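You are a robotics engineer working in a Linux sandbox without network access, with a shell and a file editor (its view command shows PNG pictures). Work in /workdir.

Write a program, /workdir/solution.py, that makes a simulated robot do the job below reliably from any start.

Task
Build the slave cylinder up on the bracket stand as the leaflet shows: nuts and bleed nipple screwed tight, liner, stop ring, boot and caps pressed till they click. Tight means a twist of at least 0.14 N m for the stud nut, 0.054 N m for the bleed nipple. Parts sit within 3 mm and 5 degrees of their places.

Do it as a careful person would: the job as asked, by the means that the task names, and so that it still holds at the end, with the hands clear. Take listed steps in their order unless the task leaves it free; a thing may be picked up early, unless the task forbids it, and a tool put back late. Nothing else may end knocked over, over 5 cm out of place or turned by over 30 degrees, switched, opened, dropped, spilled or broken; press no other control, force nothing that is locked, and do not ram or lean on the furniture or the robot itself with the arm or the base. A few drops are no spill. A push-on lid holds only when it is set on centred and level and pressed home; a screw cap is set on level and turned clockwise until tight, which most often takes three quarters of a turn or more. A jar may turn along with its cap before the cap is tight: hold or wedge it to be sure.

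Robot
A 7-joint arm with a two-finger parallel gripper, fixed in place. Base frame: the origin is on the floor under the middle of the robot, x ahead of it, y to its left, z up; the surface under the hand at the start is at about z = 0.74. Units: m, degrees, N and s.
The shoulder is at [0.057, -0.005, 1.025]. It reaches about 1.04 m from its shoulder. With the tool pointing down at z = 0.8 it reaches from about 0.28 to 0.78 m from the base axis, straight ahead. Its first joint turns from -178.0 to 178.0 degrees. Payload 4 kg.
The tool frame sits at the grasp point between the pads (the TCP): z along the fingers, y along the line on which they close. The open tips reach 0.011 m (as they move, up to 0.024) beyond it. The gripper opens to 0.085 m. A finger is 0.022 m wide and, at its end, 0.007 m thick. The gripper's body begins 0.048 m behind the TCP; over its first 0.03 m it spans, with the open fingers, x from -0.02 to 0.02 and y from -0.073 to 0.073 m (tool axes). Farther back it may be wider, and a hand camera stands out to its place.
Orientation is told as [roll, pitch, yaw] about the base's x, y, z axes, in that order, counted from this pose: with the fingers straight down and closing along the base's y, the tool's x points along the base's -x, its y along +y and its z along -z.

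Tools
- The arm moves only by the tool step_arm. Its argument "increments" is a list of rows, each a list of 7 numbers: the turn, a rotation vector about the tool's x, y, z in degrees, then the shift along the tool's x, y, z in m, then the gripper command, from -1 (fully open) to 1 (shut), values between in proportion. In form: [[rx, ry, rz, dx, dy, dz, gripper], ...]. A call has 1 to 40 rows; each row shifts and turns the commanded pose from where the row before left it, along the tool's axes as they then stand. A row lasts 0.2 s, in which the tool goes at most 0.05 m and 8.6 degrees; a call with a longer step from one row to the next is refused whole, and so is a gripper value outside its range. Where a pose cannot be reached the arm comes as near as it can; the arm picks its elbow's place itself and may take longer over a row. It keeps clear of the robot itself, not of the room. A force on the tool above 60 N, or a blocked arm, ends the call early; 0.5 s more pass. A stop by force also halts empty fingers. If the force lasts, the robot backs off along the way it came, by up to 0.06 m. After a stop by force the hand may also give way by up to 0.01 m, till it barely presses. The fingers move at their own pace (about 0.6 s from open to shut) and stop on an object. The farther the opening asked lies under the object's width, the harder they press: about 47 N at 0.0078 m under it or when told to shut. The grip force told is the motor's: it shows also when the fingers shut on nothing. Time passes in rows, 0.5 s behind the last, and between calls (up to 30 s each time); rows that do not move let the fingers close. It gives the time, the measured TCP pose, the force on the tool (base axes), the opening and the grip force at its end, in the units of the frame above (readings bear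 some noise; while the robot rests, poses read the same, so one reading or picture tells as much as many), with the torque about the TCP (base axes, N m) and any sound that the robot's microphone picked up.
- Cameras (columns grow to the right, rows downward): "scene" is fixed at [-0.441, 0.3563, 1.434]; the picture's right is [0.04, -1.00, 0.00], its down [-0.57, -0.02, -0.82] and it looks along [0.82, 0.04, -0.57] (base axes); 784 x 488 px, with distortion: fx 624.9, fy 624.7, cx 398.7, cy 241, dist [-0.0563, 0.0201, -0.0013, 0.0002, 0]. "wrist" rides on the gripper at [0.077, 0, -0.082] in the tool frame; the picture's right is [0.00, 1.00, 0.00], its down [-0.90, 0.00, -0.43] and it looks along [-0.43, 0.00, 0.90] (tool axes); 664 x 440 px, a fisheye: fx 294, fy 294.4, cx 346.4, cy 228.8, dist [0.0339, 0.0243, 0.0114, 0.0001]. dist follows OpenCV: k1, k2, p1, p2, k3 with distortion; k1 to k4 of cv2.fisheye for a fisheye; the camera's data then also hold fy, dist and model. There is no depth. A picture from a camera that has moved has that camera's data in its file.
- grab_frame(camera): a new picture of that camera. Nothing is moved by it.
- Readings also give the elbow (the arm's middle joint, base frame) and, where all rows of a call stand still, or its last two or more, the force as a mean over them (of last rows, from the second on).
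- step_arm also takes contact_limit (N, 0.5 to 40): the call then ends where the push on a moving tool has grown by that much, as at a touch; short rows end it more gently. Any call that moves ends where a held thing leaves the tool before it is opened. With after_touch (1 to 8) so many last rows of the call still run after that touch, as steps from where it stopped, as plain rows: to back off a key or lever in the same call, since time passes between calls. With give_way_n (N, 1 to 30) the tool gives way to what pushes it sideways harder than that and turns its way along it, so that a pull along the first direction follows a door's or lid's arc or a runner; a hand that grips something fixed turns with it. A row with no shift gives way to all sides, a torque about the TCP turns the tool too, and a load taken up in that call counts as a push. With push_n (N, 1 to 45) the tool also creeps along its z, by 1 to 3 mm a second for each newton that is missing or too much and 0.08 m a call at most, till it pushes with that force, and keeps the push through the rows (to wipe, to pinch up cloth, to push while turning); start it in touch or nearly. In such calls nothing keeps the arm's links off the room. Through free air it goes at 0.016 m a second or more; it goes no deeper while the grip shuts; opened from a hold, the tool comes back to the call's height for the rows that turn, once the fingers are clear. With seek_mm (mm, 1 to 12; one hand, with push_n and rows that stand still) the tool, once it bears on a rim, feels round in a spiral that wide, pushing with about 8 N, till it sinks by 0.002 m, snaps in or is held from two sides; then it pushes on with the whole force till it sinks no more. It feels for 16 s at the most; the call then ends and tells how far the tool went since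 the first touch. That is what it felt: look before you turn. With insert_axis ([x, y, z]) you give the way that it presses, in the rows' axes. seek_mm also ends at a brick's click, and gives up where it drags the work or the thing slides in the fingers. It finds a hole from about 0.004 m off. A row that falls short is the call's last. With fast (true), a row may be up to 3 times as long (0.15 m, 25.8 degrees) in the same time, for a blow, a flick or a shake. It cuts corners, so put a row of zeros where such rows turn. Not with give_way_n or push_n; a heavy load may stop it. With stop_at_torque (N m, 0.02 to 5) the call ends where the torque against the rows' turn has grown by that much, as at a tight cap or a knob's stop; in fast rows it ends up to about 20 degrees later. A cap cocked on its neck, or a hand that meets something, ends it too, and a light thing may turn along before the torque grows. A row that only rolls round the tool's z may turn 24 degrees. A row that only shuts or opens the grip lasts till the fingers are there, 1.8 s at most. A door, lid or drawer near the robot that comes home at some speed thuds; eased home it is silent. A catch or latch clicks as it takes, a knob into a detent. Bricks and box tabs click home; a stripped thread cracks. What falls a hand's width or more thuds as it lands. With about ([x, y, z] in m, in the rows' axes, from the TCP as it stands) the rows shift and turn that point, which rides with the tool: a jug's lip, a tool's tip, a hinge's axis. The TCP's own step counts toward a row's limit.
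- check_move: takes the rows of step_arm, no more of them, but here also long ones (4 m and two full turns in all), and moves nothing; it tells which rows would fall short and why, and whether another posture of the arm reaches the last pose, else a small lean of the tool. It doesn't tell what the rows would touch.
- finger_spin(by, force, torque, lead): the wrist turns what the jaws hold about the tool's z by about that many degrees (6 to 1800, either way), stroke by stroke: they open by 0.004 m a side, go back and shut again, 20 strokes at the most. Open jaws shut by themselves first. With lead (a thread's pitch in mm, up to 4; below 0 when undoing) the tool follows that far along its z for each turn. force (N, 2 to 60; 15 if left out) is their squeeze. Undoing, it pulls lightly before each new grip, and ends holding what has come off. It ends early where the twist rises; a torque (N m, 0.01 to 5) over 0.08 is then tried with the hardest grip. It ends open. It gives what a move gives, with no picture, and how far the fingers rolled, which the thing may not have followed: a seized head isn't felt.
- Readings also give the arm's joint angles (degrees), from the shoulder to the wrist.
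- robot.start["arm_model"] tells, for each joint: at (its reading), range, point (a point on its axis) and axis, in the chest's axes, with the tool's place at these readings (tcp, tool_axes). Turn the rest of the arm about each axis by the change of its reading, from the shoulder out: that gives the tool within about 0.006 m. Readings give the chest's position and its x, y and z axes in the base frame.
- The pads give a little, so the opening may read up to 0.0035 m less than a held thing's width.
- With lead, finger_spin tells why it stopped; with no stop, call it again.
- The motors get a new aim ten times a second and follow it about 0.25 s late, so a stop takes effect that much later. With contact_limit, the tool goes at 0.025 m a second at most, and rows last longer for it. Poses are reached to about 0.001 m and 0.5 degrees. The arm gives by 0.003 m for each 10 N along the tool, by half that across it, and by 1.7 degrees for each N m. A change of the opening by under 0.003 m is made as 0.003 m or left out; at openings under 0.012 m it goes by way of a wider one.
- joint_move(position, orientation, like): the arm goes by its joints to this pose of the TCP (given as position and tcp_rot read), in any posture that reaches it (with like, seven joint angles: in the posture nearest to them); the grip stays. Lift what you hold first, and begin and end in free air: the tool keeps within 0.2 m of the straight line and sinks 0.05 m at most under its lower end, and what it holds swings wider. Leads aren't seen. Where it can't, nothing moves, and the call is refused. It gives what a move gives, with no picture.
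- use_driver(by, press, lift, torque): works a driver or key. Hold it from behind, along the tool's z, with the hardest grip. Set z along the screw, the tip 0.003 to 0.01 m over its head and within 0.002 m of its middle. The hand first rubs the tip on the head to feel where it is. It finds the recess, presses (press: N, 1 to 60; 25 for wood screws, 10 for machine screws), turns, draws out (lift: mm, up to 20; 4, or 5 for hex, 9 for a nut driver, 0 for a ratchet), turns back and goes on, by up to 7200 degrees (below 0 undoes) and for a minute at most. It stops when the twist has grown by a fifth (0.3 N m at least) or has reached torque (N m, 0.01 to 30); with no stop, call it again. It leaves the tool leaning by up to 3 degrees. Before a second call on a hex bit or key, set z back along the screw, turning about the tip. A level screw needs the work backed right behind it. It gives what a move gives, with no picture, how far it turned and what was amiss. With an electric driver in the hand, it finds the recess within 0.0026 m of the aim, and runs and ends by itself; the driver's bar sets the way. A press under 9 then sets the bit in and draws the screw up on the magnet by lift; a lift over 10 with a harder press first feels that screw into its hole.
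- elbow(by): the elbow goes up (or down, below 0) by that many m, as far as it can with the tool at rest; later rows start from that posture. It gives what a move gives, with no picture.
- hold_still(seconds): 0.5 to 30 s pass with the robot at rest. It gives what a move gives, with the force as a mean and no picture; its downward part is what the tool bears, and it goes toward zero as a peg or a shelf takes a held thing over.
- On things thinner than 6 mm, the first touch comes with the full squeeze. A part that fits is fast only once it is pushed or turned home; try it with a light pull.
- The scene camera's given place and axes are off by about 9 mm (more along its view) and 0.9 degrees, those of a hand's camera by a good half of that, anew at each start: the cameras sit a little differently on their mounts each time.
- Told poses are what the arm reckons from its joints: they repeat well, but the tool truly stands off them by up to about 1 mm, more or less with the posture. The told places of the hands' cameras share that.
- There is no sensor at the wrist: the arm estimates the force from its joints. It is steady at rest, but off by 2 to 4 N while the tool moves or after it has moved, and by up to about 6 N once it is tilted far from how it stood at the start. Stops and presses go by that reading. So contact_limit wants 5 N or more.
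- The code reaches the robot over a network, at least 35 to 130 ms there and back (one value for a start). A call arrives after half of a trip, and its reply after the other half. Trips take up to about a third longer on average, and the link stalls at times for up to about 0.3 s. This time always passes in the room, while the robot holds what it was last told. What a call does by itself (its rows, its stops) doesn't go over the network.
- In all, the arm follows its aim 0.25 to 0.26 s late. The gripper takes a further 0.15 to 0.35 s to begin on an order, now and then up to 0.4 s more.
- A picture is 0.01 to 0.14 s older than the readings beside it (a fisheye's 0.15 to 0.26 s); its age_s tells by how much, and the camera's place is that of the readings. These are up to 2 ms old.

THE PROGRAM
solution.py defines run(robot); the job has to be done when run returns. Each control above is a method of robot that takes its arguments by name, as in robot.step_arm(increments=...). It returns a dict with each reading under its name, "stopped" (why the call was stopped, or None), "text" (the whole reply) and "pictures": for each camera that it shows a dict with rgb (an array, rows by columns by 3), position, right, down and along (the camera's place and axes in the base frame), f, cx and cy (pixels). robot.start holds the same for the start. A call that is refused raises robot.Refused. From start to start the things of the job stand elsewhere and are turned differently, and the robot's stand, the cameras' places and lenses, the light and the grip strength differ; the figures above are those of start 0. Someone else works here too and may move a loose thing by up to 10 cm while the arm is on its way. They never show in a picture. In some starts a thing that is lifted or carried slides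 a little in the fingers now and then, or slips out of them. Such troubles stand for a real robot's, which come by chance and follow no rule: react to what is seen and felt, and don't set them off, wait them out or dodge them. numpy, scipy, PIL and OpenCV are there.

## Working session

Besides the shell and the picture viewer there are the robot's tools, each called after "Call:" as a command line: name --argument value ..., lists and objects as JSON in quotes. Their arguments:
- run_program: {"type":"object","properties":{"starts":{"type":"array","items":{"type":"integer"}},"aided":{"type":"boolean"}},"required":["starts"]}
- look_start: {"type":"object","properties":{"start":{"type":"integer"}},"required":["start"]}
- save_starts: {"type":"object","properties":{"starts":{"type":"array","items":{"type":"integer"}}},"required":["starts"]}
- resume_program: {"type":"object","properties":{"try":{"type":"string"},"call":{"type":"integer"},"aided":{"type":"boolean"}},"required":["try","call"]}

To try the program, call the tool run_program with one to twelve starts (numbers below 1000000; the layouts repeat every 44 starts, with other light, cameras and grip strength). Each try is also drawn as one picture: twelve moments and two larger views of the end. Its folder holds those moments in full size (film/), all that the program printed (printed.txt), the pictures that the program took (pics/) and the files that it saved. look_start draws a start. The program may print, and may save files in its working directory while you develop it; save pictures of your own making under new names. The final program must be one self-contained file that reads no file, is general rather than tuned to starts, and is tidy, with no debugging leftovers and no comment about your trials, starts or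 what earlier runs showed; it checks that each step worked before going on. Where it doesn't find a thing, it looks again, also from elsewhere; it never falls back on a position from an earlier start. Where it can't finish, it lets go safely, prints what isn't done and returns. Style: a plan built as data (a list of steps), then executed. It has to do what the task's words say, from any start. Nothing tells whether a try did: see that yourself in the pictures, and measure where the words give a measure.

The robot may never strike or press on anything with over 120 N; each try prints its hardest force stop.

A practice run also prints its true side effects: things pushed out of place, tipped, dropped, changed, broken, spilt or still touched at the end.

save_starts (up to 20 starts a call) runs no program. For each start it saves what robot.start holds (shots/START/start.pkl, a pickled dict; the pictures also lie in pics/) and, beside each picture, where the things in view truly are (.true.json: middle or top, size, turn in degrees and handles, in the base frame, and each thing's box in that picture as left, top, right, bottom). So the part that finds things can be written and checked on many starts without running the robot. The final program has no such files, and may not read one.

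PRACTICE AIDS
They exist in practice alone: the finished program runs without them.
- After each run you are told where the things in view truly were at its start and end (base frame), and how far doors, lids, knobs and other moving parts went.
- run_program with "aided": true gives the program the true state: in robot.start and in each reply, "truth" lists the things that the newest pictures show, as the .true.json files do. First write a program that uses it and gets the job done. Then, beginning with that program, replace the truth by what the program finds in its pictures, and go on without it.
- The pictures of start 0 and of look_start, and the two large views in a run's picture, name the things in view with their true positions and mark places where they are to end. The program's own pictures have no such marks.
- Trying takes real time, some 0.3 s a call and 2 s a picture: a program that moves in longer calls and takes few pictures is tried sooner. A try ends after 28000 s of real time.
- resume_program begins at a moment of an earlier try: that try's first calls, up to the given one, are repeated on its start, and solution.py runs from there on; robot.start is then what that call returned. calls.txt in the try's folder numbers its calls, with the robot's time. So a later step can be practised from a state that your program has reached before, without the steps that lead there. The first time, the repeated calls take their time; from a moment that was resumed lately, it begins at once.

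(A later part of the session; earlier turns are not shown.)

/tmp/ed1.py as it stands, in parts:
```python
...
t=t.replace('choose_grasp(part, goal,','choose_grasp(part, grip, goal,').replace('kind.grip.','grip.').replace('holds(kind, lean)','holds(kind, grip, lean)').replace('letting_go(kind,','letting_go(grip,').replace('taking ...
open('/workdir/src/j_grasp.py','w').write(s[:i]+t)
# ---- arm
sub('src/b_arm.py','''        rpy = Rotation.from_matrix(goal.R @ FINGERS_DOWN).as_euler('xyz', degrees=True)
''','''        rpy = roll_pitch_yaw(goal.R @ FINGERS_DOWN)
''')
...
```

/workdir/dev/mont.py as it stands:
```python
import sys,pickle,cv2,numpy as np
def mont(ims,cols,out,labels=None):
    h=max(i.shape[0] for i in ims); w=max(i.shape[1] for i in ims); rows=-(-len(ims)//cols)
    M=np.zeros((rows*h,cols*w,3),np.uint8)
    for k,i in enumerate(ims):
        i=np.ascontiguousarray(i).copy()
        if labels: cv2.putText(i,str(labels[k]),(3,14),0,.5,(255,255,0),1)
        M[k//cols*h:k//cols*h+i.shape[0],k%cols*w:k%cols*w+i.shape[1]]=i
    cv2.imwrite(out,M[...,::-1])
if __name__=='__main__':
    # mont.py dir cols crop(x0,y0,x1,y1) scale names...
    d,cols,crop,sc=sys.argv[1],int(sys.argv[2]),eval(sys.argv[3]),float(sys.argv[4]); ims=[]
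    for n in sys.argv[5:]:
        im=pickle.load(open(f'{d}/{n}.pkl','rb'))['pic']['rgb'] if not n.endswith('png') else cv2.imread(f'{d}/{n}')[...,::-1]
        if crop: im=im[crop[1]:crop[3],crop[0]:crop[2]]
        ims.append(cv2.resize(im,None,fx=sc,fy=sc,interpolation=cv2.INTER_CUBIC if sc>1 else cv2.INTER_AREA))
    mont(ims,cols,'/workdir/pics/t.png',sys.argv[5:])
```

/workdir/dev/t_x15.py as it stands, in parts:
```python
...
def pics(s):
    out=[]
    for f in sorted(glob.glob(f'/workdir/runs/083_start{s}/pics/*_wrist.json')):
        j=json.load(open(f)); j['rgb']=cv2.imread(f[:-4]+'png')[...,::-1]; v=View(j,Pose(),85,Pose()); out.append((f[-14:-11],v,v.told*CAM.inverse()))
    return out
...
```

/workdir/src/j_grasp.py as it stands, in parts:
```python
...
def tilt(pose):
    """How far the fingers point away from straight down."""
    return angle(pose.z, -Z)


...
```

```bash
cd /workdir; ls; ls tries 2>/dev/null | tail -30; cat dev/t_x15.py; cat dev/ends.py; cat src/k_work.py
```

```text
dev
exp
pics
runs
shots
show_truth.py
solution.py
src
start0
from lib import *
def pics(s):
    out=[]
    for f in sorted(glob.glob(f'/workdir/runs/083_start{s}/pics/*_wrist.json')):
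        j=json.load(open(f)); j['rgb']=cv2.imread(f[:-4]+'png')[...,::-1]; v=View(j,Pose(),85,Pose()); out.append((f[-14:-11],v,v.told*CAM.inverse()))
    return out
def sheet(ims,cols):
    ims=ims+[ims[0]*0]*(-len(ims)%cols); cv2.imwrite('/workdir/pics/t.png',np.vstack([np.hstack(ims[i:i+cols]) for i in range(0,len(ims),cols)])[...,::-1])
if __name__=='__main__':
    ims=[]
    for s,c in ((127,(555,359,830)),(132,(484,359,830)),(134,(449,466,830))):
        c=vec(*c)+heading(-45)*40; P=pics(s)
        near=[p for p in P[len(P)*6//10:] if norm(p[1].pose.t-c)<230 and p[1].sees(c) and (p[1].pose.t-c)@heading(-45)>-10]
        for n,v,t in near[-2:]:
            im=crop(v,c,90,260)[0].copy(); cv2.putText(im,f'{s} {n}',(5,18),0,.6,(255,255,0),2); ims.append(im)
    sheet(ims,6)
    for s in (128,129,133):
        print(s,' '.join('%s:(%d,%d,%d|%d)'%(n,*t.t,tilt(t)) for n,v,t in pics(s)[44:-14]))
# ends.py run starts... : the last wrist picture that each try took
import sys,glob,cv2,numpy as np
ims=[]
for s in sys.argv[2:]:
    f=sorted(glob.glob(f'/workdir/runs/{sys.argv[1]}_start{s}/pics/*_wrist.png'))[-1]
    im=cv2.imread(f)[20:400,130:560].copy(); im=(255*(im/255)**.8).astype(np.uint8); cv2.putText(im,s,(5,20),0,.7,(0,255,255),2); ims.append(im)
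ims+=[ims[0]*0]*(-len(ims)%4); cv2.imwrite('/workdir/pics/t.png',np.vstack([np.hstack(ims[i:i+4]) for i in range(0,len(ims),4)]))
# ---------------------------------------------------------------- handling the parts

class Handler(Cell):
    """The robot as it takes parts up and sets them down."""

    def lower(self, goal, step=1.):
        """Goes slowly to a pose till something is in the way; tells how far short of it the hand stays."""
        arm = self.arm
        for _ in range(3):
            before = arm.pose.t
            if arm.move(goal, step=step, contact_limit=5):
                if norm(goal.t - arm.pose.t) > 15:
                    raise Trouble('the arm does not reach there')
                return 0
            if 'force' not in arm.stopped and self.held and not self.holding():
                raise Trouble(f'a move was stopped: {arm.stopped}')
            if norm(arm.pose.t - before) < 1:
                break
        return norm(goal.t - arm.pose.t)

    def grasp_for(self, part, grip, goal):
        loose = [other for other in self.parts if other.seen and not other.fitted and other is not part]
        avoided = [p for other in loose for p in other.prisms()] + [self.leaflet]
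        return choose_grasp(part, grip, goal, self.prisms(part, *loose), avoided)

    def way_out(self, part):
        """The shift that brings a part out from under the bracket or the flange of a barrel; none if it is not under them."""
        hull = part.seen.pose(part.kind.shape.hull)
        eaves = [p for p in self.prisms(part) if hull[:, 2].max() + 5 < p[2] < BOARD_LEVEL + 110]
        if not eaves or np.maximum(*distances(hull, eaves)).min() > 1:
            return Z * 0
        shifts = (heading(way) * far for far in range(4, 60, 4) for way in range(0, 360, 30))
        return next((shift for shift in shifts if distances(hull + shift, eaves)[0].min() > 4), Z * 0)

    def take(self, part, grasp):
        """Hovers over a part, looks once more from there unless something screens it, grips it and lifts it.
        Jaws that grip too high ride up over a part, so after a miss they go a little deeper."""
        kind, grip, pose = part.kind, grasp.grip, part.seen.pose
        rise = Z * (lift_needed(pose * grasp.hold, grip.width - 4, part.prisms()) + HOVER)
        part.barred += [(pose * grasp.hold).z] * 2
        self.travel(pose * grasp.hold + rise, grasp.opening)
        del part.barred[-2:]
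        view = self.look()
        pose = fit_pose([view], kind.shape.outline, pose, moves(0, 1, 5))
        score, count = rate(kind.shape, [view], pose)
        if score[0] < (kind.plain - .1) * count or norm(pose.t - part.seen.pose.t) > 3:
            pose = part.seen.pose
            if in_sight(view.pose.t, pose.t, self.prisms(part)):
                raise Trouble(f'the {kind.name} is no longer where it was')
        deeper = min(part.misses, 2)
        tool, aside = pose * grasp.hold + -Z * deeper, self.way_out(part)
        self.go(tool + rise)
        if self.lower(tool, 2) > 1.5 + deeper:
            part.barred.append(tool.z)
            raise Trouble(f'something is in the way of the {kind.name}')
        self.go(max(0, grip.width - grip.squeeze), still=1)
        self.held, self.grip, self.hold, self.load = part, grip, grasp.hold, grasp.hold.local(kind.shape.hull[::3])
        if not self.holding():
            part.misses += 1
            raise Trouble(f'the {kind.name} is not gripped')
        part.sure, part.seen, part.laid, part.barred, part.misses = part.seen.lead > 10, None, None, [], 0
        self.origin, self.arm.clicked, part.handled = pose, False, True
        self.go(tool + Z * 10, tool + (Z * 10 + aside), tool + (rise + aside), step=15)

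    def hover(self, pose):
        """Carries the held part to above this pose, clear of everything, and returns how far above."""
        rise = lift_needed(pose * self.hold, self.arm.gap, self.prisms(), self.load) + 20
        self.travel(pose * self.hold + Z * rise)
        if not self.holding():
            raise Trouble(f'the {self.held.kind.name} slipped out')
        return rise

    def shows_in_hand(self, view, shifts):
        """How well a view shows the held part after each of these shifts from its place between the pads."""
        kind, pose = self.held.kind, view.tool * self.hold.inverse()
        spins = NIPPLE.spins if kind is NIPPLE else (0,)
        rated = [rate(kind.shape, [view], pose * spun(spin) + view.tool.y * y, shifts) for spin in spins for y in (-.4, 0, .4)]
        return np.max([scores / max(count, 25) for scores, count in rated], 0)

    def check_hold(self, view):
        """Makes sure by eye that the part is where it should be between the pads, and the right way up.
        Follows a hexagon that has rolled from its corners onto its flats, a part with crisp edges that is a little off,
        and a keyed part that has turned."""
        kind, pose = self.held.kind, view.tool * self.hold.inverse()
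        if kind is NIPPLE and self.arm.gap < kind.grip.width:
            shifts = np.arange(-4.5, 4.6, .3)[:, None] * unit(np.cross(Z, view.tool.y))
            pose += shifts[self.shows_in_hand(view, shifts).argmax()]
            self.hold = pose.inverse() * view.tool
        slides = np.arange(-12, 12.1, .4)
        quality = self.shows_in_hand(view, slides[:, None] * unit(np.cross(pose.t - view.pose.t, view.tool.y)))
        if quality.max() > max(.1, quality[abs(slides) < 1.7].max() + .2):
            raise Trouble(f'the {kind.name} has slid in the fingers')
        if right_way_round(kind, [view], pose) < -6:
            self.hold = Pose(R=turn(X * 180)) * self.hold
            raise Trouble(f'the {kind.name} is upside down')
        if kind in CRISP and tilt(view.tool) < 35:
            shift = fit_pose([view], kind.shape.outline, pose, moves(0, 1)).t - pose.t
            self.hold = (pose + shift * min(1, 2 / max(norm(shift), 1))).inverse() * view.tool
        if kind.keyed:
            turned = fit_pose([view], kind.shape.outline, pose, moves(0, 1, 5), (6, 4, 2, 2))
            score, count = rate(kind.shape, [view], turned)
            if angle(turned.x, pose.x) > 1.5 and score[0] > .15 * count:
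                self.hold = turned.inverse() * view.tool

    def let_go(self):
        """Opens the jaws and draws them up and off the part."""
        arm, part = self.arm, self.held
        part.seen = Sighting(arm.aim * self.hold.inverse(), 'standing')
        self.held = self.load = None
        self.go(min(WIDE, self.grip.width + 6))
        self.go(arm.aim + Z * (lift_needed(arm.aim, self.grip.width - 4, part.prisms()) + 8), step=15)

    def spare_spots(self, part):
        """Three free spots of the board, well apart and in easy reach."""
        things = [p for p in self.prisms(part) if p[2] > self.board.t[2] + 1]
        places, spots = self.board(grid((-90, 361, -170, 21), 30)).reshape(-1, 3), []
        merit = np.minimum(distances(places, things)[0].min(0), 80) - abs(norm(places[:, :2]) - 500) / 10
        for _ in range(3):
            spots.append(places[merit.argmax()])
            merit[norm(places - spots[-1]) < 100] -= 40
        return spots

    def spare_places(self, part, attitude):
        """A goal on free spots where the part stands upright, or lies on its side, best so that it can be stood up next."""
        kind, prisms = part.kind, self.prisms(part)
        tipped = np.eye(3) if attitude == 'standing' else turn(Y * 90)
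        height = -(kind.shape.hull @ tipped[2]).min()
        poses = [Pose(spot + Z * height, turn(Z * a) @ tipped) for spot in self.spare_spots(part) for a in range(0, 360, 24)]
        if attitude == 'standing':
            return Goal(poses, (.2, 6 if kind.shape.height < kind.grip.width - 2 else 3))
        tools = [pose * spun(180) * holds(kind, kind.grip, 55)[0][1] + Z * 12 for pose in poses]
        costs = [0 if strain(tool, 20) is not None and lift_needed(tool, WIDE / 2, prisms) < 1 else 6 for tool in tools]
        return Goal(poses + [pose * spun(180) for pose in poses], (.2, 5), costs=costs * 2)

    def set_down(self, pose):
        """Sets the held part down on the board."""
        part, tool = self.held, pose * self.hold
        self.hover(pose)
        self.lower(tool)
        self.let_go()
        part.seen.attitude, part.laid = 'standing' if abs(pose.z[2]) > .9 else 'lying', pose if part.sure else None

    def nudge(self, part):
        """Pushes a part toward free room with the shut jaws."""
        arm, shove = self.arm, choose_shove(part, self.prisms(part))
        if not shove:
            raise Trouble(f'the {part.kind.name} cannot be gripped where it is')
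        tool, shift = shove
        self.travel(tool + Z * 40, 0)
        if self.lower(tool, 2) < 3:
            arm.move(arm.aim + (shift + unit(shift) * 7), step=2, contact_limit=8)
            part.seen.pose += unit(shift) * max(0, (arm.pose.t - tool.t) @ unit(shift) - 7)
            self.go(arm.aim + unit(shift) * -4)
        self.go(arm.aim + Z * 40)
        part.barred = []

    def lay_anew(self, part):
        """Takes a part and sets it down again, upright if that can be done and else on its side; failing both, nudges it."""
        kind = part.kind
        tries = [(replace(kind.grip, spins=ALL_ROUND) if kind.rolls else kind.grip, 'standing')]
        if kind.rolls:
            tries += [(grip, 'lying') for grip in [tries[0][0]] + kind.skew_grips * bool(abs(part.seen.pose.z[2]) < .8)]
        for grip, attitude in tries:
            grasp = self.grasp_for(part, grip, self.spare_places(part, attitude))
            if grasp:
                self.take(part, grasp)
                return self.set_down(grasp.release)
        self.nudge(part)

    def free_hand(self):
        """After a mishap: sets down what the hand still holds, and lifts the hand clear."""
        arm, part = self.arm, self.held
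        arm.aim = arm.pose
        if part and self.holding():
            rise = lift_needed(arm.aim, arm.gap, self.prisms(part), self.load) + 10
            if not arm.move(arm.aim + Z * rise, step=4, contact_limit=12):
                return self.let_go()
            for attitude in ('standing', 'lying'):
                goal = self.spare_places(part, attitude)
                found = letting_go(self.grip, self.hold, reachable(goal, self.hold), goal.drop, self.prisms(part))
                if found:
                    return self.set_down(found[1])
            return self.set_down(self.origin)
        if part and not part.seen:
            part.seen = Sighting(Pose((*arm.pose.t[:2], BOARD_LEVEL)), 'fallen')
        self.held = self.load = None
        self.go(min(WIDE, arm.gap + 6))
        self.go(arm.aim + Z * (lift_needed(arm.aim, arm.gap, self.prisms(), margin=10) + 5), step=15)


# ---------------------------------------------------------------- fitting the parts

class Fitter(Handler):
    """The robot as it sets the parts in, fastens them and checks them."""

    def fitted(self, kind):
        return next((part for part in self.parts if part.kind is kind and part.fitted), None)

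    def seat(self, part):
        """The pose in which a part is to end: on the stand, moved as far as the guiding part is off its own seat."""
        guide = self.fitted(part.step.guide)
        frame = Pose(guide.seen.pose.t, self.stand.R) * guide.step.seat.inverse() if guide else self.stand
        return frame * part.step.seat

    def take_bearings(self, part, view):
        """Refits the stand and the part's guide to a view, which counts for less where the hand lies low and hides them.
        False if the stand had to be looked for anew."""
        stand = fit_pose([view], self.mounted_edges, self.stand, moves(0, 1, 5), (6, 3, 2, 2))
        shift, low = norm(stand(SMALL_BORE) - self.stand(SMALL_BORE)), tilt(view.tool) > 35
        if match([view], self.mounted_edges, stand) < .3 or low and shift > 4.5:
            self.find_stand()
            return False
        guide = self.fitted(part.step.guide)
        trust = .15 if low else 1 if shift > 2.5 or self.held and part.kind in CRISP else .5
        if guide:
            pose, back = stand * self.stand.inverse() * guide.seen.pose, self.stand * stand.inverse()
            pose = back * fit_pose([view], guide.kind.shape.outline, pose, moves(0, 1), (3, 2, 2))
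            guide.seen.pose = between(guide.seen.pose, pose, trust / 2 if guide.kind is BARREL else 1)
        self.move_stand(between(self.stand, stand, trust))
        return True

    def work_in(self, goal, slack, tries=3):
        """Lowers the held part; where it bears on a rim, feels round for the opening."""
        arm = self.arm
        self.lower(goal)
        for _ in range(tries):
            if arm.pose.t[2] - goal.t[2] > slack and not arm.clicked:
                arm.aim = arm.pose
                arm.move(still=5, push_n=5, seek_mm=3, insert_axis=(-Z @ arm.aim.R).tolist())
                arm.aim = arm.pose

    def set_in(self, part, release):
        """Carries the held part over its seat, lowers it till it is guided, and lets go."""
        arm, step, release = self.arm, part.step, self.seat(part).inverse() * release
        unmoved = False
        for _ in range(3):
            rise, expected = self.hover(self.seat(part) * release), self.stand(SMALL_BORE)
            view = self.look()
            self.check_hold(view)
            if unmoved or self.take_bearings(part, view):
                break
            unmoved = norm(self.stand(SMALL_BORE) - expected) < 2
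        else:
            raise Trouble('the stand is not to be made out')
        tool, slack = self.seat(part) * release * self.hold, step.drop[1] + 1.2 - release.t[2]
        self.go(tool + Z * (rise - 8), still=3)
        if step.thrust:
            self.work_in(tool, slack + 1, 1)
            self.bear_down(Pose((*arm.pose.t[:2], tool.t[2] - 25), tool.R), step.thrust)
        else:
            self.work_in(tool, slack)
        short = arm.pose.t[2] - tool.t[2]
        if step.thrust:
            self.go(tool + Z * max(0, short))
        if not self.holding() or not arm.clicked and (short > slack or norm((arm.pose.t - tool.t)[:2]) > 7):
            raise Trouble(f'the {part.kind.name} does not go in')
        self.let_go()

    def bring(self, part):
        """Takes a part from where it rests to its seat, by way of the board if it has to be turned over."""
        step = part.step
        for _ in range(6):
            self.locate(part)
            goal = Goal([self.seat(part) * spun(a) for a in step.spins], step.drop, step.slant)
            grasp = self.grasp_for(part, part.kind.grip, goal)
            if grasp:
                self.take(part, grasp)
                return self.set_in(part, grasp.release)
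            self.lay_anew(part)
        raise Trouble(f'the {part.kind.name} cannot be brought upright')

    def upright(self, place, gaps, spins, *without):
        """The easiest pose with the fingers straight down and their tips at a place, or as near above it as there is
        room for at these openings, closing at one of these turns on the stand."""
        prisms, options = self.prisms(*without), []
        for spin in spins:
            tool = Pose(place + Z * tip_reach(gaps[0]), self.stand.R @ turn(Z * spin) @ FINGERS_DOWN)
            lift = max(lift_needed(tool, gap, prisms, margin=.5) for gap in gaps)
            cost = strain(tool + Z * lift, 30)
            if cost is not None:
                options.append((cost + lift + angle(tool.x, self.arm.aim.x) / 180, tool + Z * lift))
        if not options:
            raise Trouble('the hand cannot reach there')
        return min(options, key=lambda option: option[0])[1]

    def bear_down(self, tool, most):
        """Comes down toward a pose and pushes harder till something clicks or the push is the most allowed."""
        arm, resting = self.arm, self.arm.force
        self.lower(tool)
        for _ in range(35):
            push, off = arm.force - resting, arm.pose.t - tool.t
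            if arm.clicked or push[2] > most or off[2] < 1:
                break
            aside = .15 * (push - np.clip(push, -2, 2)) - .5 * (off - np.clip(off, -.5, .5))
            arm.move(arm.aim + vec(*aside[:2], -2), still=1)

    def push(self, tool, height, gap, most):
        """Bears down on a pose from this height with the empty jaws, and tells how far short of it that ends."""
        self.travel(tool + Z * height, gap)
        self.bear_down(tool, most)
        short = self.arm.pose.t[2] - tool.t[2]
        self.go(tool + Z * height)
        return short

    def press(self, part, gap):
        """Presses a part home with the finger tips this far apart, till it clicks."""
        top = self.seat(part).t + Z * part.kind.shape.height / 2
        if not self.arm.clicked:
            self.push(self.upright(top, [gap], range(0, 360, 15), part) + -Z * 20, 40, gap, 50)
        if not self.arm.clicked:
            raise Trouble(f'the {part.kind.name} does not click')

    def level(self, part, gap):
        """Pushes lightly on a wide part from changing sides, first across the way it was held, till it lies level."""
        top, across = self.seat(part).t + Z * part.kind.shape.height / 2, bearing(self.arm.aim.y @ self.stand.R)
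        for spin, force in zip(across + vec(0, 0, 90, 45, 135, 0), (15, 28, 20, 25, 25, 32)):
            tool = self.upright(top, [gap], (spin, spin + 180), part)
            self.travel(tool + Z * 35, gap)
            if self.lower(tool + -Z * 4) < 7.5:
                return self.go(tool + Z * 35)
            self.bear_down(tool, force)
            self.go(tool + Z * 35)
        raise Trouble(f'the {part.kind.name} lies askew')

    def sink(self, part):
        """Makes sure with the finger tips that a part has gone down the bore, and helps it if it sticks in the mouth."""
        barrel = self.fitted(BARREL)
        mouth = barrel.seen.pose.t + Z * (BARREL.shape.height / 2 - 4)
        tool = self.upright(mouth, [0], range(0, 360, 15), *self.parts)
        if self.push(tool, part.kind.shape.height + 12, 0, 12) > 2:
            raise Trouble(f'the {part.kind.name} sticks in the bore')

    def screw(self, part, stroke, tips, travel, pitch, torque):
        """Runs a part down its thread in strokes about its axis, pressing it lightly, then tightens it.
        The spinning fingers slip over a seated hexagon that they hold by its corners, so a slow whole stroke tries it too."""
        arm, grip = self.arm, part.kind.grip
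        shut, wide = grip.width - 4, grip.width + 6
        foot = self.seat(part).t - Z * part.kind.shape.height / 2
        first = bearing(part.step.seat.t - SMALL_BORE) + stroke / 2
        start = self.upright(foot + Z * tips, [grip.width], (first, first + 180), part)
        self.travel(start + Z * (travel + 14), wide)
        if self.lower(start) > 2:
            raise Trouble(f'something is in the way of the {part.kind.name}')
        strokes = math.ceil(travel / pitch * 6)
        for done in range(5, strokes + 25, 5):
            self.go(*(wide, start, shut, start * spun(stroke) + -Z * .95) * 5)
            arm.aim += Z * (arm.pose.t[2] - arm.aim.t[2] - .5)
            if arm.gap < grip.width - 2.5:
                raise Trouble(f'the {part.kind.name} is not on its thread')
            if done > strokes - 6:
                self.go(wide, start * spun(stroke / 2 - 15))
                arm.read(arm.robot.finger_spin(by=30, lead=pitch, torque=torque))
                arm.aim, arm.opening = arm.pose, arm.gap
            if done > strokes + 5 and 'torque' not in arm.stopped:
                self.go(wide, start, grip.width - 40 * torque, still=2)
                arm.move(*(start * spun(a) for a in range(2, stroke + 1, 2)), stop_at_torque=torque)
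            if 'torque' in arm.stopped:
                return self.go(wide, arm.aim + Z * 25)
        raise Trouble(f'the {part.kind.name} does not get tight')

    def height_over_seat(self, part, side):
        """Looks at a part's seat from this side, and tells how far above it the part shows best and how well."""
        shape, barrel, found = part.kind.shape, self.fitted(BARREL), []
        for _ in range(2):
            top = self.seat(part).t + Z * shape.height / 2
            pose = self.viewpoint(top, side, 45, past=[part, barrel][:1 + bool(part.step.guide)])
            if pose is None:
                raise Trouble(f'the seat of the {part.kind.name} is hidden')
            self.travel(pose, WIDE)
            view = self.look()
            if self.take_bearings(part, view):
                break
        if part.kind is GASKET:  # the bracket under it has the same outline, so its green has to show too
            tones, shown = plan_view(view, view.tones, circle(top, sum(GASKET.patch[:2]) / 2)[0][None])
            if (tones[shown][:, 0] + self.wood[0] < -.06).sum() <= .8 * shown.sum():
                return 0, 0
        eye = view.pose.t
        known = self.stand(self.mounted_edges(self.stand.local(eye))[0])
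        for height, spin in itertools.product(range(-2, 16), (0,) if part.kind.keyed else part.kind.spins):
            pose = self.seat(part) * spun(spin) + Z * height
            points, tangents = shape.outline(pose.local(eye))
            points, tangents = pose(points), tangents @ pose.R.T
            telling = (norm(points[:, None] - known).min(1) > 2.5) & (self.stand.local(points)[:, 2] > BRACKET_TOP - 3)
            if barrel:
                telling &= ~BARREL.shape.hides(barrel.seen.pose.local(points), barrel.seen.pose.local(eye), np.arange(1, 80, 3.))
            scores, count = view.support(points[telling], tangents[telling], grid((-.5, .6, -.5, .6), .5).reshape(-1, 3))
            found.append((scores.max() / max(count, 25) - abs(height) / 100, height))
        return max(found)[::-1]

    def shows_on_seat(self, part, most):
        """Whether a part shows no more than this far above its seat, from any of three sides."""
        for side in (None, Z - self.arm.aim.x, Z + self.arm.aim.y):
            height, quality = self.height_over_seat(part, side)
            if height <= most and quality > (.3 if part.kind.shape.radius > 30 else .1):
                return True
        return False

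    def check(self, part):
        """Makes sure by eye that a part is down on its seat."""
        if not self.shows_on_seat(part, 3):
            raise Trouble(f'the {part.kind.name} is not seen on its seat')

    def straighten(self, part):
        """Shuts the jaws round a part's seat from two sides, which sets the part upright if it leans or hangs there.
        False if they find nothing."""
        grip = part.kind.grip
        wide, foot = min(WIDE, grip.width + 22), self.seat(part).t - Z * part.kind.shape.height / 2
        found = False
        for first in grip.spins[:1] if part.kind.keyed else (0, 90):
            tool = self.upright(foot + Z * (grip.zone[0] + 1), [grip.width, wide], (first, first + 180), part)
            self.travel(tool + Z * 30, wide)
            if self.lower(tool, 2) < 8:
                self.go(grip.width - min(grip.squeeze, 4.5), still=1)
                found |= self.arm.squeeze > 1.2
            self.go(wide, tool + Z * 30)
        return found

    def is_set_in(self, part):
        """Whether a part is on or over its seat after a mishap."""
        return norm((part.seen.pose.t - self.seat(part).t)[:2]) < 30 and (self.straighten(part) or self.shows_on_seat(part, 15))

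    def fit(self, part):
        """Does a part's step. After a mishap it frees the hand, looks again and goes on from what it finds."""
        finishes, mishaps = [], []
        while len(mishaps) < 12 and sum(isinstance(mishap, Lost) for mishap in mishaps) < 2:
            try:
                if mishaps:
                    self.free_hand()
                if not (mishaps and part.seen and self.is_set_in(part)):
                    self.bring(part)
                    finishes = []
                part.seen.pose = self.seat(part) + Z * min(8, part.step.drop[1])
                finishes = finishes or list(part.step.finish)
                while finishes:
                    finishes[0](self, part)
                    del finishes[0]
                part.seen.pose, part.fitted = self.seat(part), True
                return
            except Trouble as trouble:
                print(f'Mishap: {trouble}.')
                mishaps.append(trouble)
        raise Trouble(f'the {part.kind.name} could not be fitted')
```

```bash
cd /workdir; cat src/l_plan.py src/h_kinds.py
```

```text
# ---------------------------------------------------------------- the plan

@dataclass
class Step:
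    """Fitting a part.

    place: where its foot ends, in the stand's frame. drop: how far above that it may be let go, at least and at most.
    finish: what fastens and checks it. guide: the fitted part that it goes in or on.
    spins: the turns about its axis that will do. thrust: the push with which it is pressed on while it is still held.
    slant: how far the fingers may lean as they set it in.
    """
    kind: Kind
    place: tuple
    drop: tuple
    finish: tuple
    guide: Kind = None
    spins: tuple = range(0, 360, 15)
    thrust: float = 0.
    slant: float = 95.

    @property
    def seat(self):
        return Pose(vec(*self.place) + Z * self.kind.shape.height / 2)


def bore(height, x=0., y=0.):
    return SMALL_BORE[0] + x, SMALL_BORE[1] + y, height


def clicked(gap):
    return functools.partial(Fitter.press, gap=gap)


def levelled(gap):
    return functools.partial(Fitter.level, gap=gap)


def screwed(**how):
    return functools.partial(Fitter.screw, **how)


SEEN, SUNK = Fitter.check, Fitter.sink
NUT_TIGHT = screwed(stroke=60, tips=2.4, travel=6.6, pitch=1.25, torque=.2)
NIPPLE_TIGHT = screwed(stroke=44, tips=12, travel=3.2, pitch=1, torque=.11)

PLAN = [
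    Step(GASKET, bore(BRACKET_TOP), (.5, 9), [SEEN], spins=(0,)),
    Step(LINER, (*BIG_BORE[:2], 52.2), (1, 8), [levelled(65), clicked(65), SEEN]),
    Step(BARREL, bore(17.2), (-.5, 14), [SEEN], spins=(0,)),
    *(Step(WASHER, bore(76.4, x), (.3, 8), [SEEN]) for x in STUDS),
    *(Step(NUT, bore(78.9, x), (6, 8), [NUT_TIGHT], spins=(30, 210)) for x in STUDS),
    Step(SPRING, bore(23.2), (35, 72), [SUNK], BARREL),
    Step(SEAL, bore(57), (25, 39.5), [SUNK], BARREL, slant=25),
    Step(PISTON, bore(66.6), (1, 20), [SUNK, SEEN], BARREL),
    Step(RING, bore(95), (.5, 4), [clicked(0), SEEN], BARREL),
    Step(NIPPLE, bore(78.6, y=BOSS[1]), (3, 4.6), [NIPPLE_TIGHT], BARREL),
    Step(CAP, bore(98, y=BOSS[1]), (2, 8), [clicked(0), SEEN], BARREL),
    Step(ROD, bore(79), (1, 19), [SEEN], BARREL),
    Step(BOOT, bore(91.8), (2, 18), [clicked(10.5), SEEN], ROD),
    Step(TIP, bore(142.4), (0, 2), [clicked(0), SEEN], BARREL, thrust=40, slant=55),
]


def run(robot):
    fitter = Fitter(robot, PLAN)
    try:
        fitter.survey()
        for part in fitter.parts:
            fitter.fit(part)
    except (Trouble, robot.Refused) as trouble:
        print(f'Stopped: {trouble}.')
    if fitter.leaflet:
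        with contextlib.suppress(Trouble, robot.Refused):
            fitter.free_hand()
    left = [part.kind.name for part in fitter.parts if not part.fitted]
    print('Not fitted: ' + ', '.join(left) if left else 'The slave cylinder is built.')
# ---------------------------------------------------------------- the parts

ALL_ROUND, SLOPES, FLATS = range(0, 360, 10), (24, 36, 48, 60), range(0, 360, 60)
GENTLE, FIRM = 3., 9.


@dataclass(frozen=True)
class Grip:
    """A part is gripped between two heights above its foot, across its width, the jaws sent squeeze under that.

    spins: the turns about its axis, from closing along its y, at which the jaws may close.
    skew: how far the closing line is turned toward its axis; at 90 the jaws close on its two ends.
    play: how far the pads' middle may be beside the part's. bite: the least share of the zone that the pads must cover.
    """
    zone: tuple
    width: float
    squeeze: float = FIRM
    spins: tuple = ALL_ROUND
    skew: float = 0.
    play: float = 8.
    bite: float = .24


@dataclass(eq=False)
class Kind:
    """What a part looks like, how it may rest and how it is gripped.

    tone: its redness and blueness and its least and most brightness, against the board.
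    patch: the inner and outer radius and the height of what shows that colour.
    ends: its two ends differ. mouth: the radius of a deep hollow in one end, and which end (1 top, -1 foot).
    rolls: it may lie on its side. leans: tilts at which it may lean on the board's edge.
    rocks: a tilt at which it rests on its own rim. spins: the turns about its axis that look different.
    plain: the least quality of a sighting. keyed: it fits one way round only. blocks: its prisms as it stands upright.
    holders: where the board's holders for it would have its foot.
    """
    name: str
    shape: Shape
    grip: Grip
    tone: tuple
    patch: tuple
    ends: bool = False
    mouth: tuple = ()
    rolls: bool = False
    leans: tuple = ()
    rocks: tuple = ()
    spins: tuple = (0,)
    plain: float = .2
    keyed: bool = False
    blocks: tuple = ()
    holders: tuple = ()

    @property
    def skew_grips(self):
        """Further grips for the part on its side: squarely by its ends and, unless it is flat, askew."""
        length, hull, grips = self.shape.height, self.shape.hull, []
        for skew in (90, 75, 105, 60, 120, 45, 135) if length > self.grip.width - 2 else (90,):
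            beside, across = (hull @ turn(X * (skew - 90)))[:, 1:].T
            play = 8 if skew == 90 else 10 - abs(beside[[across.argmin(), across.argmax()]]).max()
            span = np.ptp(across)
            squeeze = max(0, span - length) + GENTLE
            grips.append(Grip((length / 2 - 3, length / 2 + 3), span, squeeze, skew=skew, play=max(0, play)))
        return grips


def tube(height, inner, outer):
    return Shape(height, [(inner, 0), (outer, 0), (outer, height), (inner, height)])


STEEL, RUBBER = (-.16, .23, -.45, 2), (-.15, .26, -3, -.3)
BOSS = vec(0, -33, 70.4)

GASKET = Kind('gasket', Shape(1.6, lines=joined([flange(1.6), circle(Z * 1.6, 19.7, 50)])),
              Grip((0, 1.6), 50.5, 2.5, (-15, -8, 0, 8, 15, 165, 172, 180, 188, 195)),
              (-.53, .09, -.5, 2), (19, 26, 9), spins=range(0, 360, 3), keyed=True,
              blocks=((0, 0, 1.6, 25.3), (2, 0, 1.6, 13, 38)))
LINER = Kind('liner', tube(16, 35.6, 40), Grip((6, 16), 79.6), STEEL, (35, 40, 15), leans=(9, 14, 19))
BARREL = Kind('barrel',
              Shape(82.4, [(0, 0), (18.2, 0), (18.2, 82.4), (15.1, 82.4), (15.1, 74.4), (12.8, 74.4), (12.8, 6), (0, 6)],
                    joined([flange(59.2), circle(BOSS, 8.5, 22), circle(BOSS, 5, 14),
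                            *(line(vec(x, 28, 65), vec(x, 48, 65), 10) for x in (-4, 4))]), core=(25, 52, 59)),
              Grip((68, 82), 37, FIRM, (70, 80, 90, 100, 110, 250, 260, 270, 280, 290)),
              (-.17, .12, -.6, 2), (12, 26, 66), spins=range(0, 360, 3), plain=.03, keyed=True,
              blocks=((0, 0, 82.4, 18.2), (0, 0, 59.2, 25), (2, 0, 59.2, 14, 38),
                      (0, -27, 70.4, 8.5, 0, 6), (0, 33, 71, 7, 0, 10)))
WASHER = Kind('washer', tube(2.5, 4.5, 9.5), Grip((0, 2.5), 19), (-.13, -.08, -.3, 2), (0, 9, 9), holders=WASHER_PEGS)
NUT = Kind('nut', Shape(6.4, lines=joined([hexagon(13, 0, 6.4), circle(Z * 6.4, 4, 14)]), core=(6.5, 0, 6.4)),
           Grip((0, 6.4), 13, FIRM, FLATS),
           (-.12, .2, -.7, 2), (0, 7, 12), rolls=True, spins=range(0, 60, 10), plain=.05, holders=NUT_PEGS)
SPRING = Kind('spring', Shape(34, lines=helix(10.8, (.8, 2.4, 9.7, 17, 24.3, 31.6, 33.2)), wire=.7),
              Grip((14, 34), 23.5, GENTLE),
              (-.09, .14, -1.2, 2), (0, 13, 17), rolls=True, spins=FLATS, plain=.0)
SEAL = Kind('cup seal', Shape(10, [(0, 4), (9.8, 4), (10.5, 0), (12.1, 0), (12, 4.7), (11.6, 10), (0, 10)]),
            Grip((1, 10), 24, 4.5),
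            RUBBER, (0, 12, 8), ends=True, rolls=True, leans=SLOPES, plain=.08)
PISTON = Kind('piston', Shape(26, [(0, 0), (11.9, 0), (12.4, .6), (12.4, 7), (10.8, 7), (10.8, 15.1), (12.4, 15.1),
                                   (12.4, 26), (6.9, 26), (4.5, 20), (4.5, 14), (0, 14)]),
              Grip((15, 26), 24.6),
              STEEL, (0, 12, 22), ends=True, mouth=(6.9, 1), rolls=True, leans=SLOPES, plain=.1)
RING = Kind('stop ring', tube(8, 7.7, 14.7), Grip((0, 8), 29.2), (.03, -.52, -1.2, 2), (0, 14, 8), rolls=True, leans=SLOPES)
NIPPLE = Kind('bleed nipple',
              Shape(28, [(0, 0), (3, 0), (4.5, 2), (4.5, 9.4), (0, 9.4), (0, 18.8), (2.4, 18.8), (2.4, 22.4), (3.3, 24),
                         (3.3, 26.2), (1.8, 28), (0, 28)], hexagon(12.1, 9.4, 18.8), core=(6, 9.4, 18.8)),
              Grip((10, 18.5), 13, FIRM, range(0, 360, 30), bite=.5),
              (-.1, -.2, -.9, 2), (0, 8, 8), ends=True, rolls=True, leans=(62, 76), spins=(0, 30), plain=.0,
              blocks=((0, 0, 18.8, 6.5), (0, 0, 28, 3.3)))
CAP = Kind('red cap', Shape(12, [(0, 9), (4.1, 9), (4.1, 0), (6.2, 0), (6.2, 9.9), (4.6, 12), (0, 12)]),
           Grip((1, 10), 12.5, GENTLE),
           (.85, .18, -2.5, 2), (0, 7, 8), ends=True, mouth=(4.1, -1), rolls=True, leans=SLOPES, rocks=(135,))
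ROD = Kind('rod', Shape(74, [(0, 0), (3.9, 0), (3.9, 74), (0, 74)]), Grip((54, 74), 8),
           (-.13, .17, -.45, 2), (0, 4, 73), rolls=True, plain=.0, holders=[ROD_SOCKET])
BOOT = Kind('boot', Shape(36, [(18.5, 0), (21.9, 0), (21.9, 10.1), (21.1, 13.4), (19.5, 16.4), (17, 22.2), (13.4, 29),
                               (7.9, 32.2), (7.9, 36), (4.1, 36), (4.1, 30), (18.5, 10)]),
            Grip((1, 10), 43.8, 6),
            RUBBER, (0, 21, 14), ends=True, leans=(14, 24, 34), rocks=(116,))
TIP = Kind('blue tip', Shape(16, [(0, 10), (4.1, 10), (4.1, 0), (7.4, 0), (7.8, 11.8), (6.6, 15), (0, 16)]),
           Grip((2, 12), 15.5),
           (-.66, .72, -1.5, 2), (0, 8, 10), ends=True, mouth=(4.1, -1), rolls=True, leans=SLOPES, rocks=(134, 170), plain=.3)

CRISP = (LINER, WASHER, NUT, PISTON, RING, ROD)
PLAINEST_FIRST = (GASKET, LINER, BARREL, BOOT, RING, CAP, TIP, PISTON, SEAL, WASHER, SPRING, ROD, NIPPLE, NUT)
```

```bash
cd /workdir; for s in 128 137 139 142; do echo == $s; cat runs/085_start$s/printed.txt; ls runs/085_start$s/pics/*_wrist.png | wc -l; done; head -20 runs/085_start142/calls.txt; cat dev/lib.py; sed -i 's#runs/083_start#runs/085_start#' dev/t_x15.py; cd dev; python -c "
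from t_x15 import *
for s in (142,139,137):
    print(s,' '.join('%s:(%d,%d,%d|%d)'%(n,*t.t,tilt(t)) for n,v,t in pics(s)))
"
```

```text
== 128
Mishap: a move was stopped: stopped in row 3: the held thing left the tool; the commanded pose is now the measured one.
Mishap: a move was stopped: stopped in row 2: the held thing left the tool; the commanded pose is now the measured one.
Mishap: the piston sticks in the bore.
Mishap: the piston sticks in the bore.
Mishap: the piston sticks in the bore.
Mishap: the piston sticks in the bore.
Mishap: the piston sticks in the bore.
Mishap: the piston sticks in the bore.
Mishap: the piston sticks in the bore.
Mishap: the piston sticks in the bore.
Mishap: the piston sticks in the bore.
Mishap: the piston sticks in the bore.
Mishap: the piston sticks in the bore.
Mishap: the piston sticks in the bore.
Stopped: the piston could not be fitted.
Not fitted: piston, stop ring, bleed nipple, red cap, rod, boot, blue tip
50
== 137
Mishap: the red cap does not click.
Mishap: the red cap does not click.
Mishap: the red cap does not click.
Mishap: the red cap does not click.
Mishap: the red cap does not click.
Mishap: the red cap does not click.
Mishap: the red cap does not click.
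Mishap: the red cap does not click.
Mishap: the red cap cannot be gripped where it is.
Mishap: the red cap cannot be gripped where it is.
Mishap: the red cap cannot be gripped where it is.
Mishap: the red cap cannot be gripped where it is.
Stopped: the red cap could not be fitted.
Not fitted: red cap, rod, boot, blue tip
98
== 139
Mishap: the liner lies askew.
Mishap: the liner does not click.
Mishap: the liner is not to be seen.
Mishap: the liner is not to be seen.
Stopped: the liner could not be fitted.
Not fitted: liner, barrel, washer, washer, nut, nut, spring, cup seal, piston, stop ring, bleed nipple, red cap, rod, boot, blue tip
51
== 142
Mishap: the nut is not on its thread.
Mishap: the nut is not on its thread.
Mishap: the nut is not on its thread.
Mishap: the nut is not on its thread.
Mishap: the nut is not on its thread.
Mishap: the nut is not on its thread.
Mishap: the nut is not on its thread.
Mishap: the nut is not on its thread.
Mishap: the nut is not on its thread.
Mishap: the nut is not on its thread.
Mishap: the nut is not on its thread.
Mishap: the nut is not on its thread.
Stopped: the nut could not be fitted.
Not fitted: nut, nut, spring, cup seal, piston, stop ring, bleed nipple, red cap, rod, boot, blue tip
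31
1 3.5 s joint_move
2 4.5 s step_arm
3 4.5 s grab_frame
4 7.6 s joint_move
5 8.6 s step_arm
6 8.7 s grab_frame
7 14.0 s joint_move
8 14.9 s step_arm
9 15.0 s grab_frame
10 17.2 s joint_move
11 18.2 s step_arm
12 18.3 s grab_frame
13 20.2 s joint_move
14 21.2 s step_arm
15 21.2 s grab_frame
16 26.0 s joint_move
17 27.0 s step_arm
18 27.1 s grab_frame
19 30.6 s joint_move
20 31.6 s step_arm
import glob,pickle,json,sys,time,os
exec(''.join(open(f).read() for f in sorted(glob.glob('/workdir/src/*.py'))))
from mont import mont
np.set_printoptions(suppress=True,linewidth=200,precision=2)
def truth0(s):
    th={}
    for c in('scene','wrist'):
        for t in json.load(open(f'/workdir/shots/{s%44}/pics/000_{c}.true.json'))['things']: th[(t['name'],tuple(t.get('centre',[])))]=t
    return list(th.values())
def true_board(s):
    g=[t for t in truth0(s) if 'gasket' in t['name']][0]; R=turn(Z*g['yaw']); o=vec(*g['centre'])*1000-R@vec(-303,35,0)
    o=R@(np.round(R.T@o/50)*50); return Pose((o[0],o[1],752),R)
def blocks_on(v,im,blocks,proj):
    for b in blocks:
        for i,j in itertools.combinations(range(8),2):
            if bin(i^j).count('1')==1:
                q=proj(v.tool(np.linspace(b[i],b[j],8))); cv2.polylines(im,[(q*16).astype(np.int32)],False,(255,0,255),1,cv2.LINE_AA,4)
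CAM=Pose((77,0,-82),np.array([[0,1,0],[-.9023,0,-.4311],[-.4311,0,.9023]]).T)
def load(d):
    """views of a dataset run: list of (name, picture, tool, gap, truth)"""
    out=[]
    if os.path.exists(d+'/data.pkl'):
        f=open(d+'/data.pkl','rb'); E=[]
        while f.peek(1):
            e=pickle.load(f); E+=e if isinstance(e,list) else [e]
        for e in E:
            p=dict(e['pic']); p['rgb']=cv2.imdecode(p['rgb'],1); out.append((e['name'],p,Pose(e['t'],e['R']),e['gap'],e.get('truth')))
        return out
    for f in sorted(glob.glob(d+'/pics/*_wrist.json'))[1:]:
        j=json.load(open(f)); j['rgb']=cv2.imread(f[:-4]+'png')[...,::-1]
        v=View(j,Pose(),85,Pose()); out.append((f[-14:-11],j,v.told*CAM.inverse(),85.,None))
    return out
def draw(v,im,pts,col=(255,0,255),k=1):
    for q in v.project(pts): cv2.circle(im,tuple(((q+.5)*k*16-8).astype(int).tolist()),12,col,-1,cv2.LINE_AA,4)
def cal(s): return [Pose(t,R) for t,R in pickle.load(open('/workdir/dev/cal.pkl','rb'))[s]]
def crop(v,c,size,out,im=None):
    """pinhole-like crop about point c, size mm wide"""
    q=v.project(c); r=size/2/norm(c-v.pose.t)*v.focal[0]; k=out/(2*r)
    M=np.array([[k,0,out/2-k*q[0]],[0,k,out/2-k*q[1]]])
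    return cv2.warpAffine(v.rgb if im is None else im,M,(out,out),flags=cv2.INTER_CUBIC).clip(0,255).astype(np.uint8),(lambda P:v.project(P)*k+M[:,2])
def dots(im,q,col=(255,0,255),r=1):
    for p in q: cv2.circle(im,tuple((p*16).astype(int).tolist()),int(r*16),col,-1,cv2.LINE_AA,4)
def load3(names,d='/workdir/runs/009_start3'):
    out=[]
    for n in names:
        e=pickle.load(open(f'{d}/{n}.pkl','rb')); out.append((n,e['pic'],Pose(e['p']*1000,e['R']),e['o']['finger_gap']*1000,None))
    return out
def draw_prisms(im,pr,prisms,foot=752,col=(255,0,255)):
    for x,y,top,c,s,r,a,b,sl in prisms:
        if a>600 or b>600: continue
        A=np.arange(0,361,10); P=np.array([heading(k)*r+vec(a*np.sign(math.cos(math.radians(k+1))),b*np.sign(math.sin(math.radians(k+1))),0) for k in A])
        P=np.vstack([np.linspace(p,q,8) for p,q in zip(P,np.roll(P,-1,0))])
        z=np.minimum(top,740+sl*(P[:,1]+b)) if sl else top
        W=P@np.array([[c,s,0],[-s,c,0],[0,0,1]])+(x,y,0); W[:,2]=z
        cv2.polylines(im,[(pr(W)*16).astype(np.int32)],False,col,1,cv2.LINE_AA,4)
TRUE={'gasket':'flange gasket','liner':'steel liner','barrel':'cylinder barrel','washer':'thick washer','nut':'stud nut','spring':'return spring','cup seal':'cup seal','piston':'cylinder piston','stop ring':'brass stop ring','bleed nipple':'bleed nipple','red cap':'red dust cap','rod':'clutch rod','boot':'rubber boot','blue tip':'blue rod tip'}
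def survey_views(s,d=None):
    m,b,st=cal(s); D=load(d or f'/workdir/runs/019_start{s}'); n=8 if s==32 else 7
    V=[View(p,t,g,m) for _,p,t,g,_ in D[n-7:n]]; w=wood_colour(V,b)
    def mk(e):
        v=View(e[1],e[2],e[3],m); v.board,v.wood=b,w; return v
    for v in V: v.board,v.wood=b,w
    return V,b,st,D[n:],mk
142 000:(272,349,1040|0) 003:(401,432,1031|0) 007:(235,599,972|0) 011:(235,599,972|0) 014:(440,422,921|0) 018:(624,267,972|0) 022:(666,168,971|0) 026:(546,189,971|0) 030:(239,728,804|11) 035:(235,730,802|19) 045:(485,426,878|19) 055:(482,431,866|0) 059:(313,646,804|0) 063:(312,645,800|10) 073:(406,508,865|10) 104:(403,510,865|0) 107:(236,568,863|0) 111:(236,568,874|0) 120:(482,431,929|0) 128:(482,431,896|0) 132:(155,671,806|0) 134:(150,668,795|0) 143:(512,401,887|0) 151:(511,401,875|0) 155:(189,635,806|0) 160:(189,635,802|0) 168:(455,457,884|0) 175:(455,458,874|0) 178:(116,632,807|0) 181:(116,632,806|0) 189:(512,401,882|0)
139 000:(324,325,1085|0) 003:(435,325,1031|0) 007:(266,499,972|0) 011:(266,499,972|0) 014:(471,322,922|0) 018:(655,167,971|0) 022:(698,67,972|0) 026:(577,89,971|0) 030:(268,629,806|0) 034:(269,629,799|0) 044:(518,325,879|0) 051:(517,326,866|0) 056:(348,541,804|0) 061:(349,541,799|0) 072:(439,405,864|0) 301:(440,404,865|0) 305:(431,396,864|11) 310:(444,396,864|11) 312:(440,404,865|0) 316:(430,404,864|11) 320:(439,404,902|0) 323:(440,404,902|0) 326:(439,404,901|0) 329:(268,494,971|0) 333:(268,494,971|0) 336:(474,318,922|0) 339:(657,162,972|0) 342:(700,63,972|0) 345:(579,85,972|0) 349:(170,522,922|0) 352:(269,381,922|0) 355:(431,445,941|0) 359:(551,325,941|0) 362:(382,225,921|0) 365:(537,98,901|0) 368:(651,-14,901|0) 371:(742,117,902|0) 377:(268,494,972|0) 380:(268,494,972|0) 383:(473,318,922|0) 386:(658,162,971|0) 389:(700,63,972|0) 392:(580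,84,971|0) 396:(170,522,922|0) 399:(269,382,922|0) 402:(431,445,942|0) 405:(551,325,941|0) 409:(382,226,921|0) 412:(537,98,901|0) 415:(650,-13,902|0) 418:(742,117,902|0)
137 000:(219,305,1121|0) 003:(406,356,1032|0) 007:(232,528,971|0) 011:(232,528,971|0) 014:(437,351,921|0) 018:(621,195,971|0) 022:(663,97,971|0) 026:(542,118,971|0) 030:(232,664,805|0) 034:(234,662,801|9) 044:(484,359,878|9) 051:(483,361,866|0) 055:(313,576,805|0) 060:(314,575,798|0) 071:(404,439,864|0) 102:(404,439,863|0) 106:(236,498,864|0) 109:(236,498,873|0) 118:(482,361,930|0) 126:(482,361,896|0) 130:(155,600,806|0) 132:(155,600,802|0) 141:(513,332,884|0) 148:(511,332,875|0) 152:(190,565,806|0) 157:(190,565,802|0) 166:(454,388,884|0) 172:(455,388,874|0) 176:(117,561,807|0) 178:(116,561,807|0) 187:(512,332,881|0) 218:(158,533,806|11) 223:(151,526,806|0) 231:(455,388,882|0) 264:(763,190,814|12) 268:(766,182,827|9) 276:(484,360,908|10) 288:(596,269,802|0) 293:(596,268,802|0) 302:(482,361,901|0) 314:(667,213,810|0) 316:(667,212,819|0) 324:(482,361,911|0) 334:(483,361,889|0) 337:(610,24,801|0) 340:(603,31,800|11) 343:(610,24,901|0) 346:(610,24,901|0) 350:(610,24,902|0) 353:(617,75,801|0) 356:(618,75,800|0) 364:(482,361,899|0) 385:(482,362,899|0) 388:(570,213,802|11) 391:(556,199,802|11) 394:(566,212,807|9) 405:(439,338,883|80) 430:(695,43,789|11) 434:(708,29,790|11) 438:(695,41,796|30) 447:(469,320,894|60) 489:(459,338,906|0) 492:(453,332,906|12) 495:(465,332,905|11) 530:(459,338,906|0) 533:(453,332,906|11) 571:(459,339,907|0) 575:(453,332,906|12) 613:(460,339,907|0) 616:(453,332,906|12) 655:(460,339,907|0) 658:(453,333,906|12) 661:(467,333,905|11) 696:(460,339,907|0) 699:(454,333,906|12) 702:(467,332,905|11) 737:(460,340,906|0) 740:(454,333,906|12) 743:(468,334,905|11) 779:(461,340,907|0) 782:(455,333,905|12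) 785:(468,333,905|11) 787:(461,340,908|0) 790:(452,340,908|11) 793:(461,340,902|0) 796:(461,340,901|0) 799:(461,340,901|0) 803:(429,339,859|23) 807:(411,357,860|24) 811:(415,336,855|35) 818:(429,339,860|23) 822:(411,357,860|24) 826:(416,335,856|35) 832:(429,339,860|23) 836:(424,354,870|12) 840:(416,335,855|35) 847:(429,339,860|24) 851:(411,358,860|24)
```

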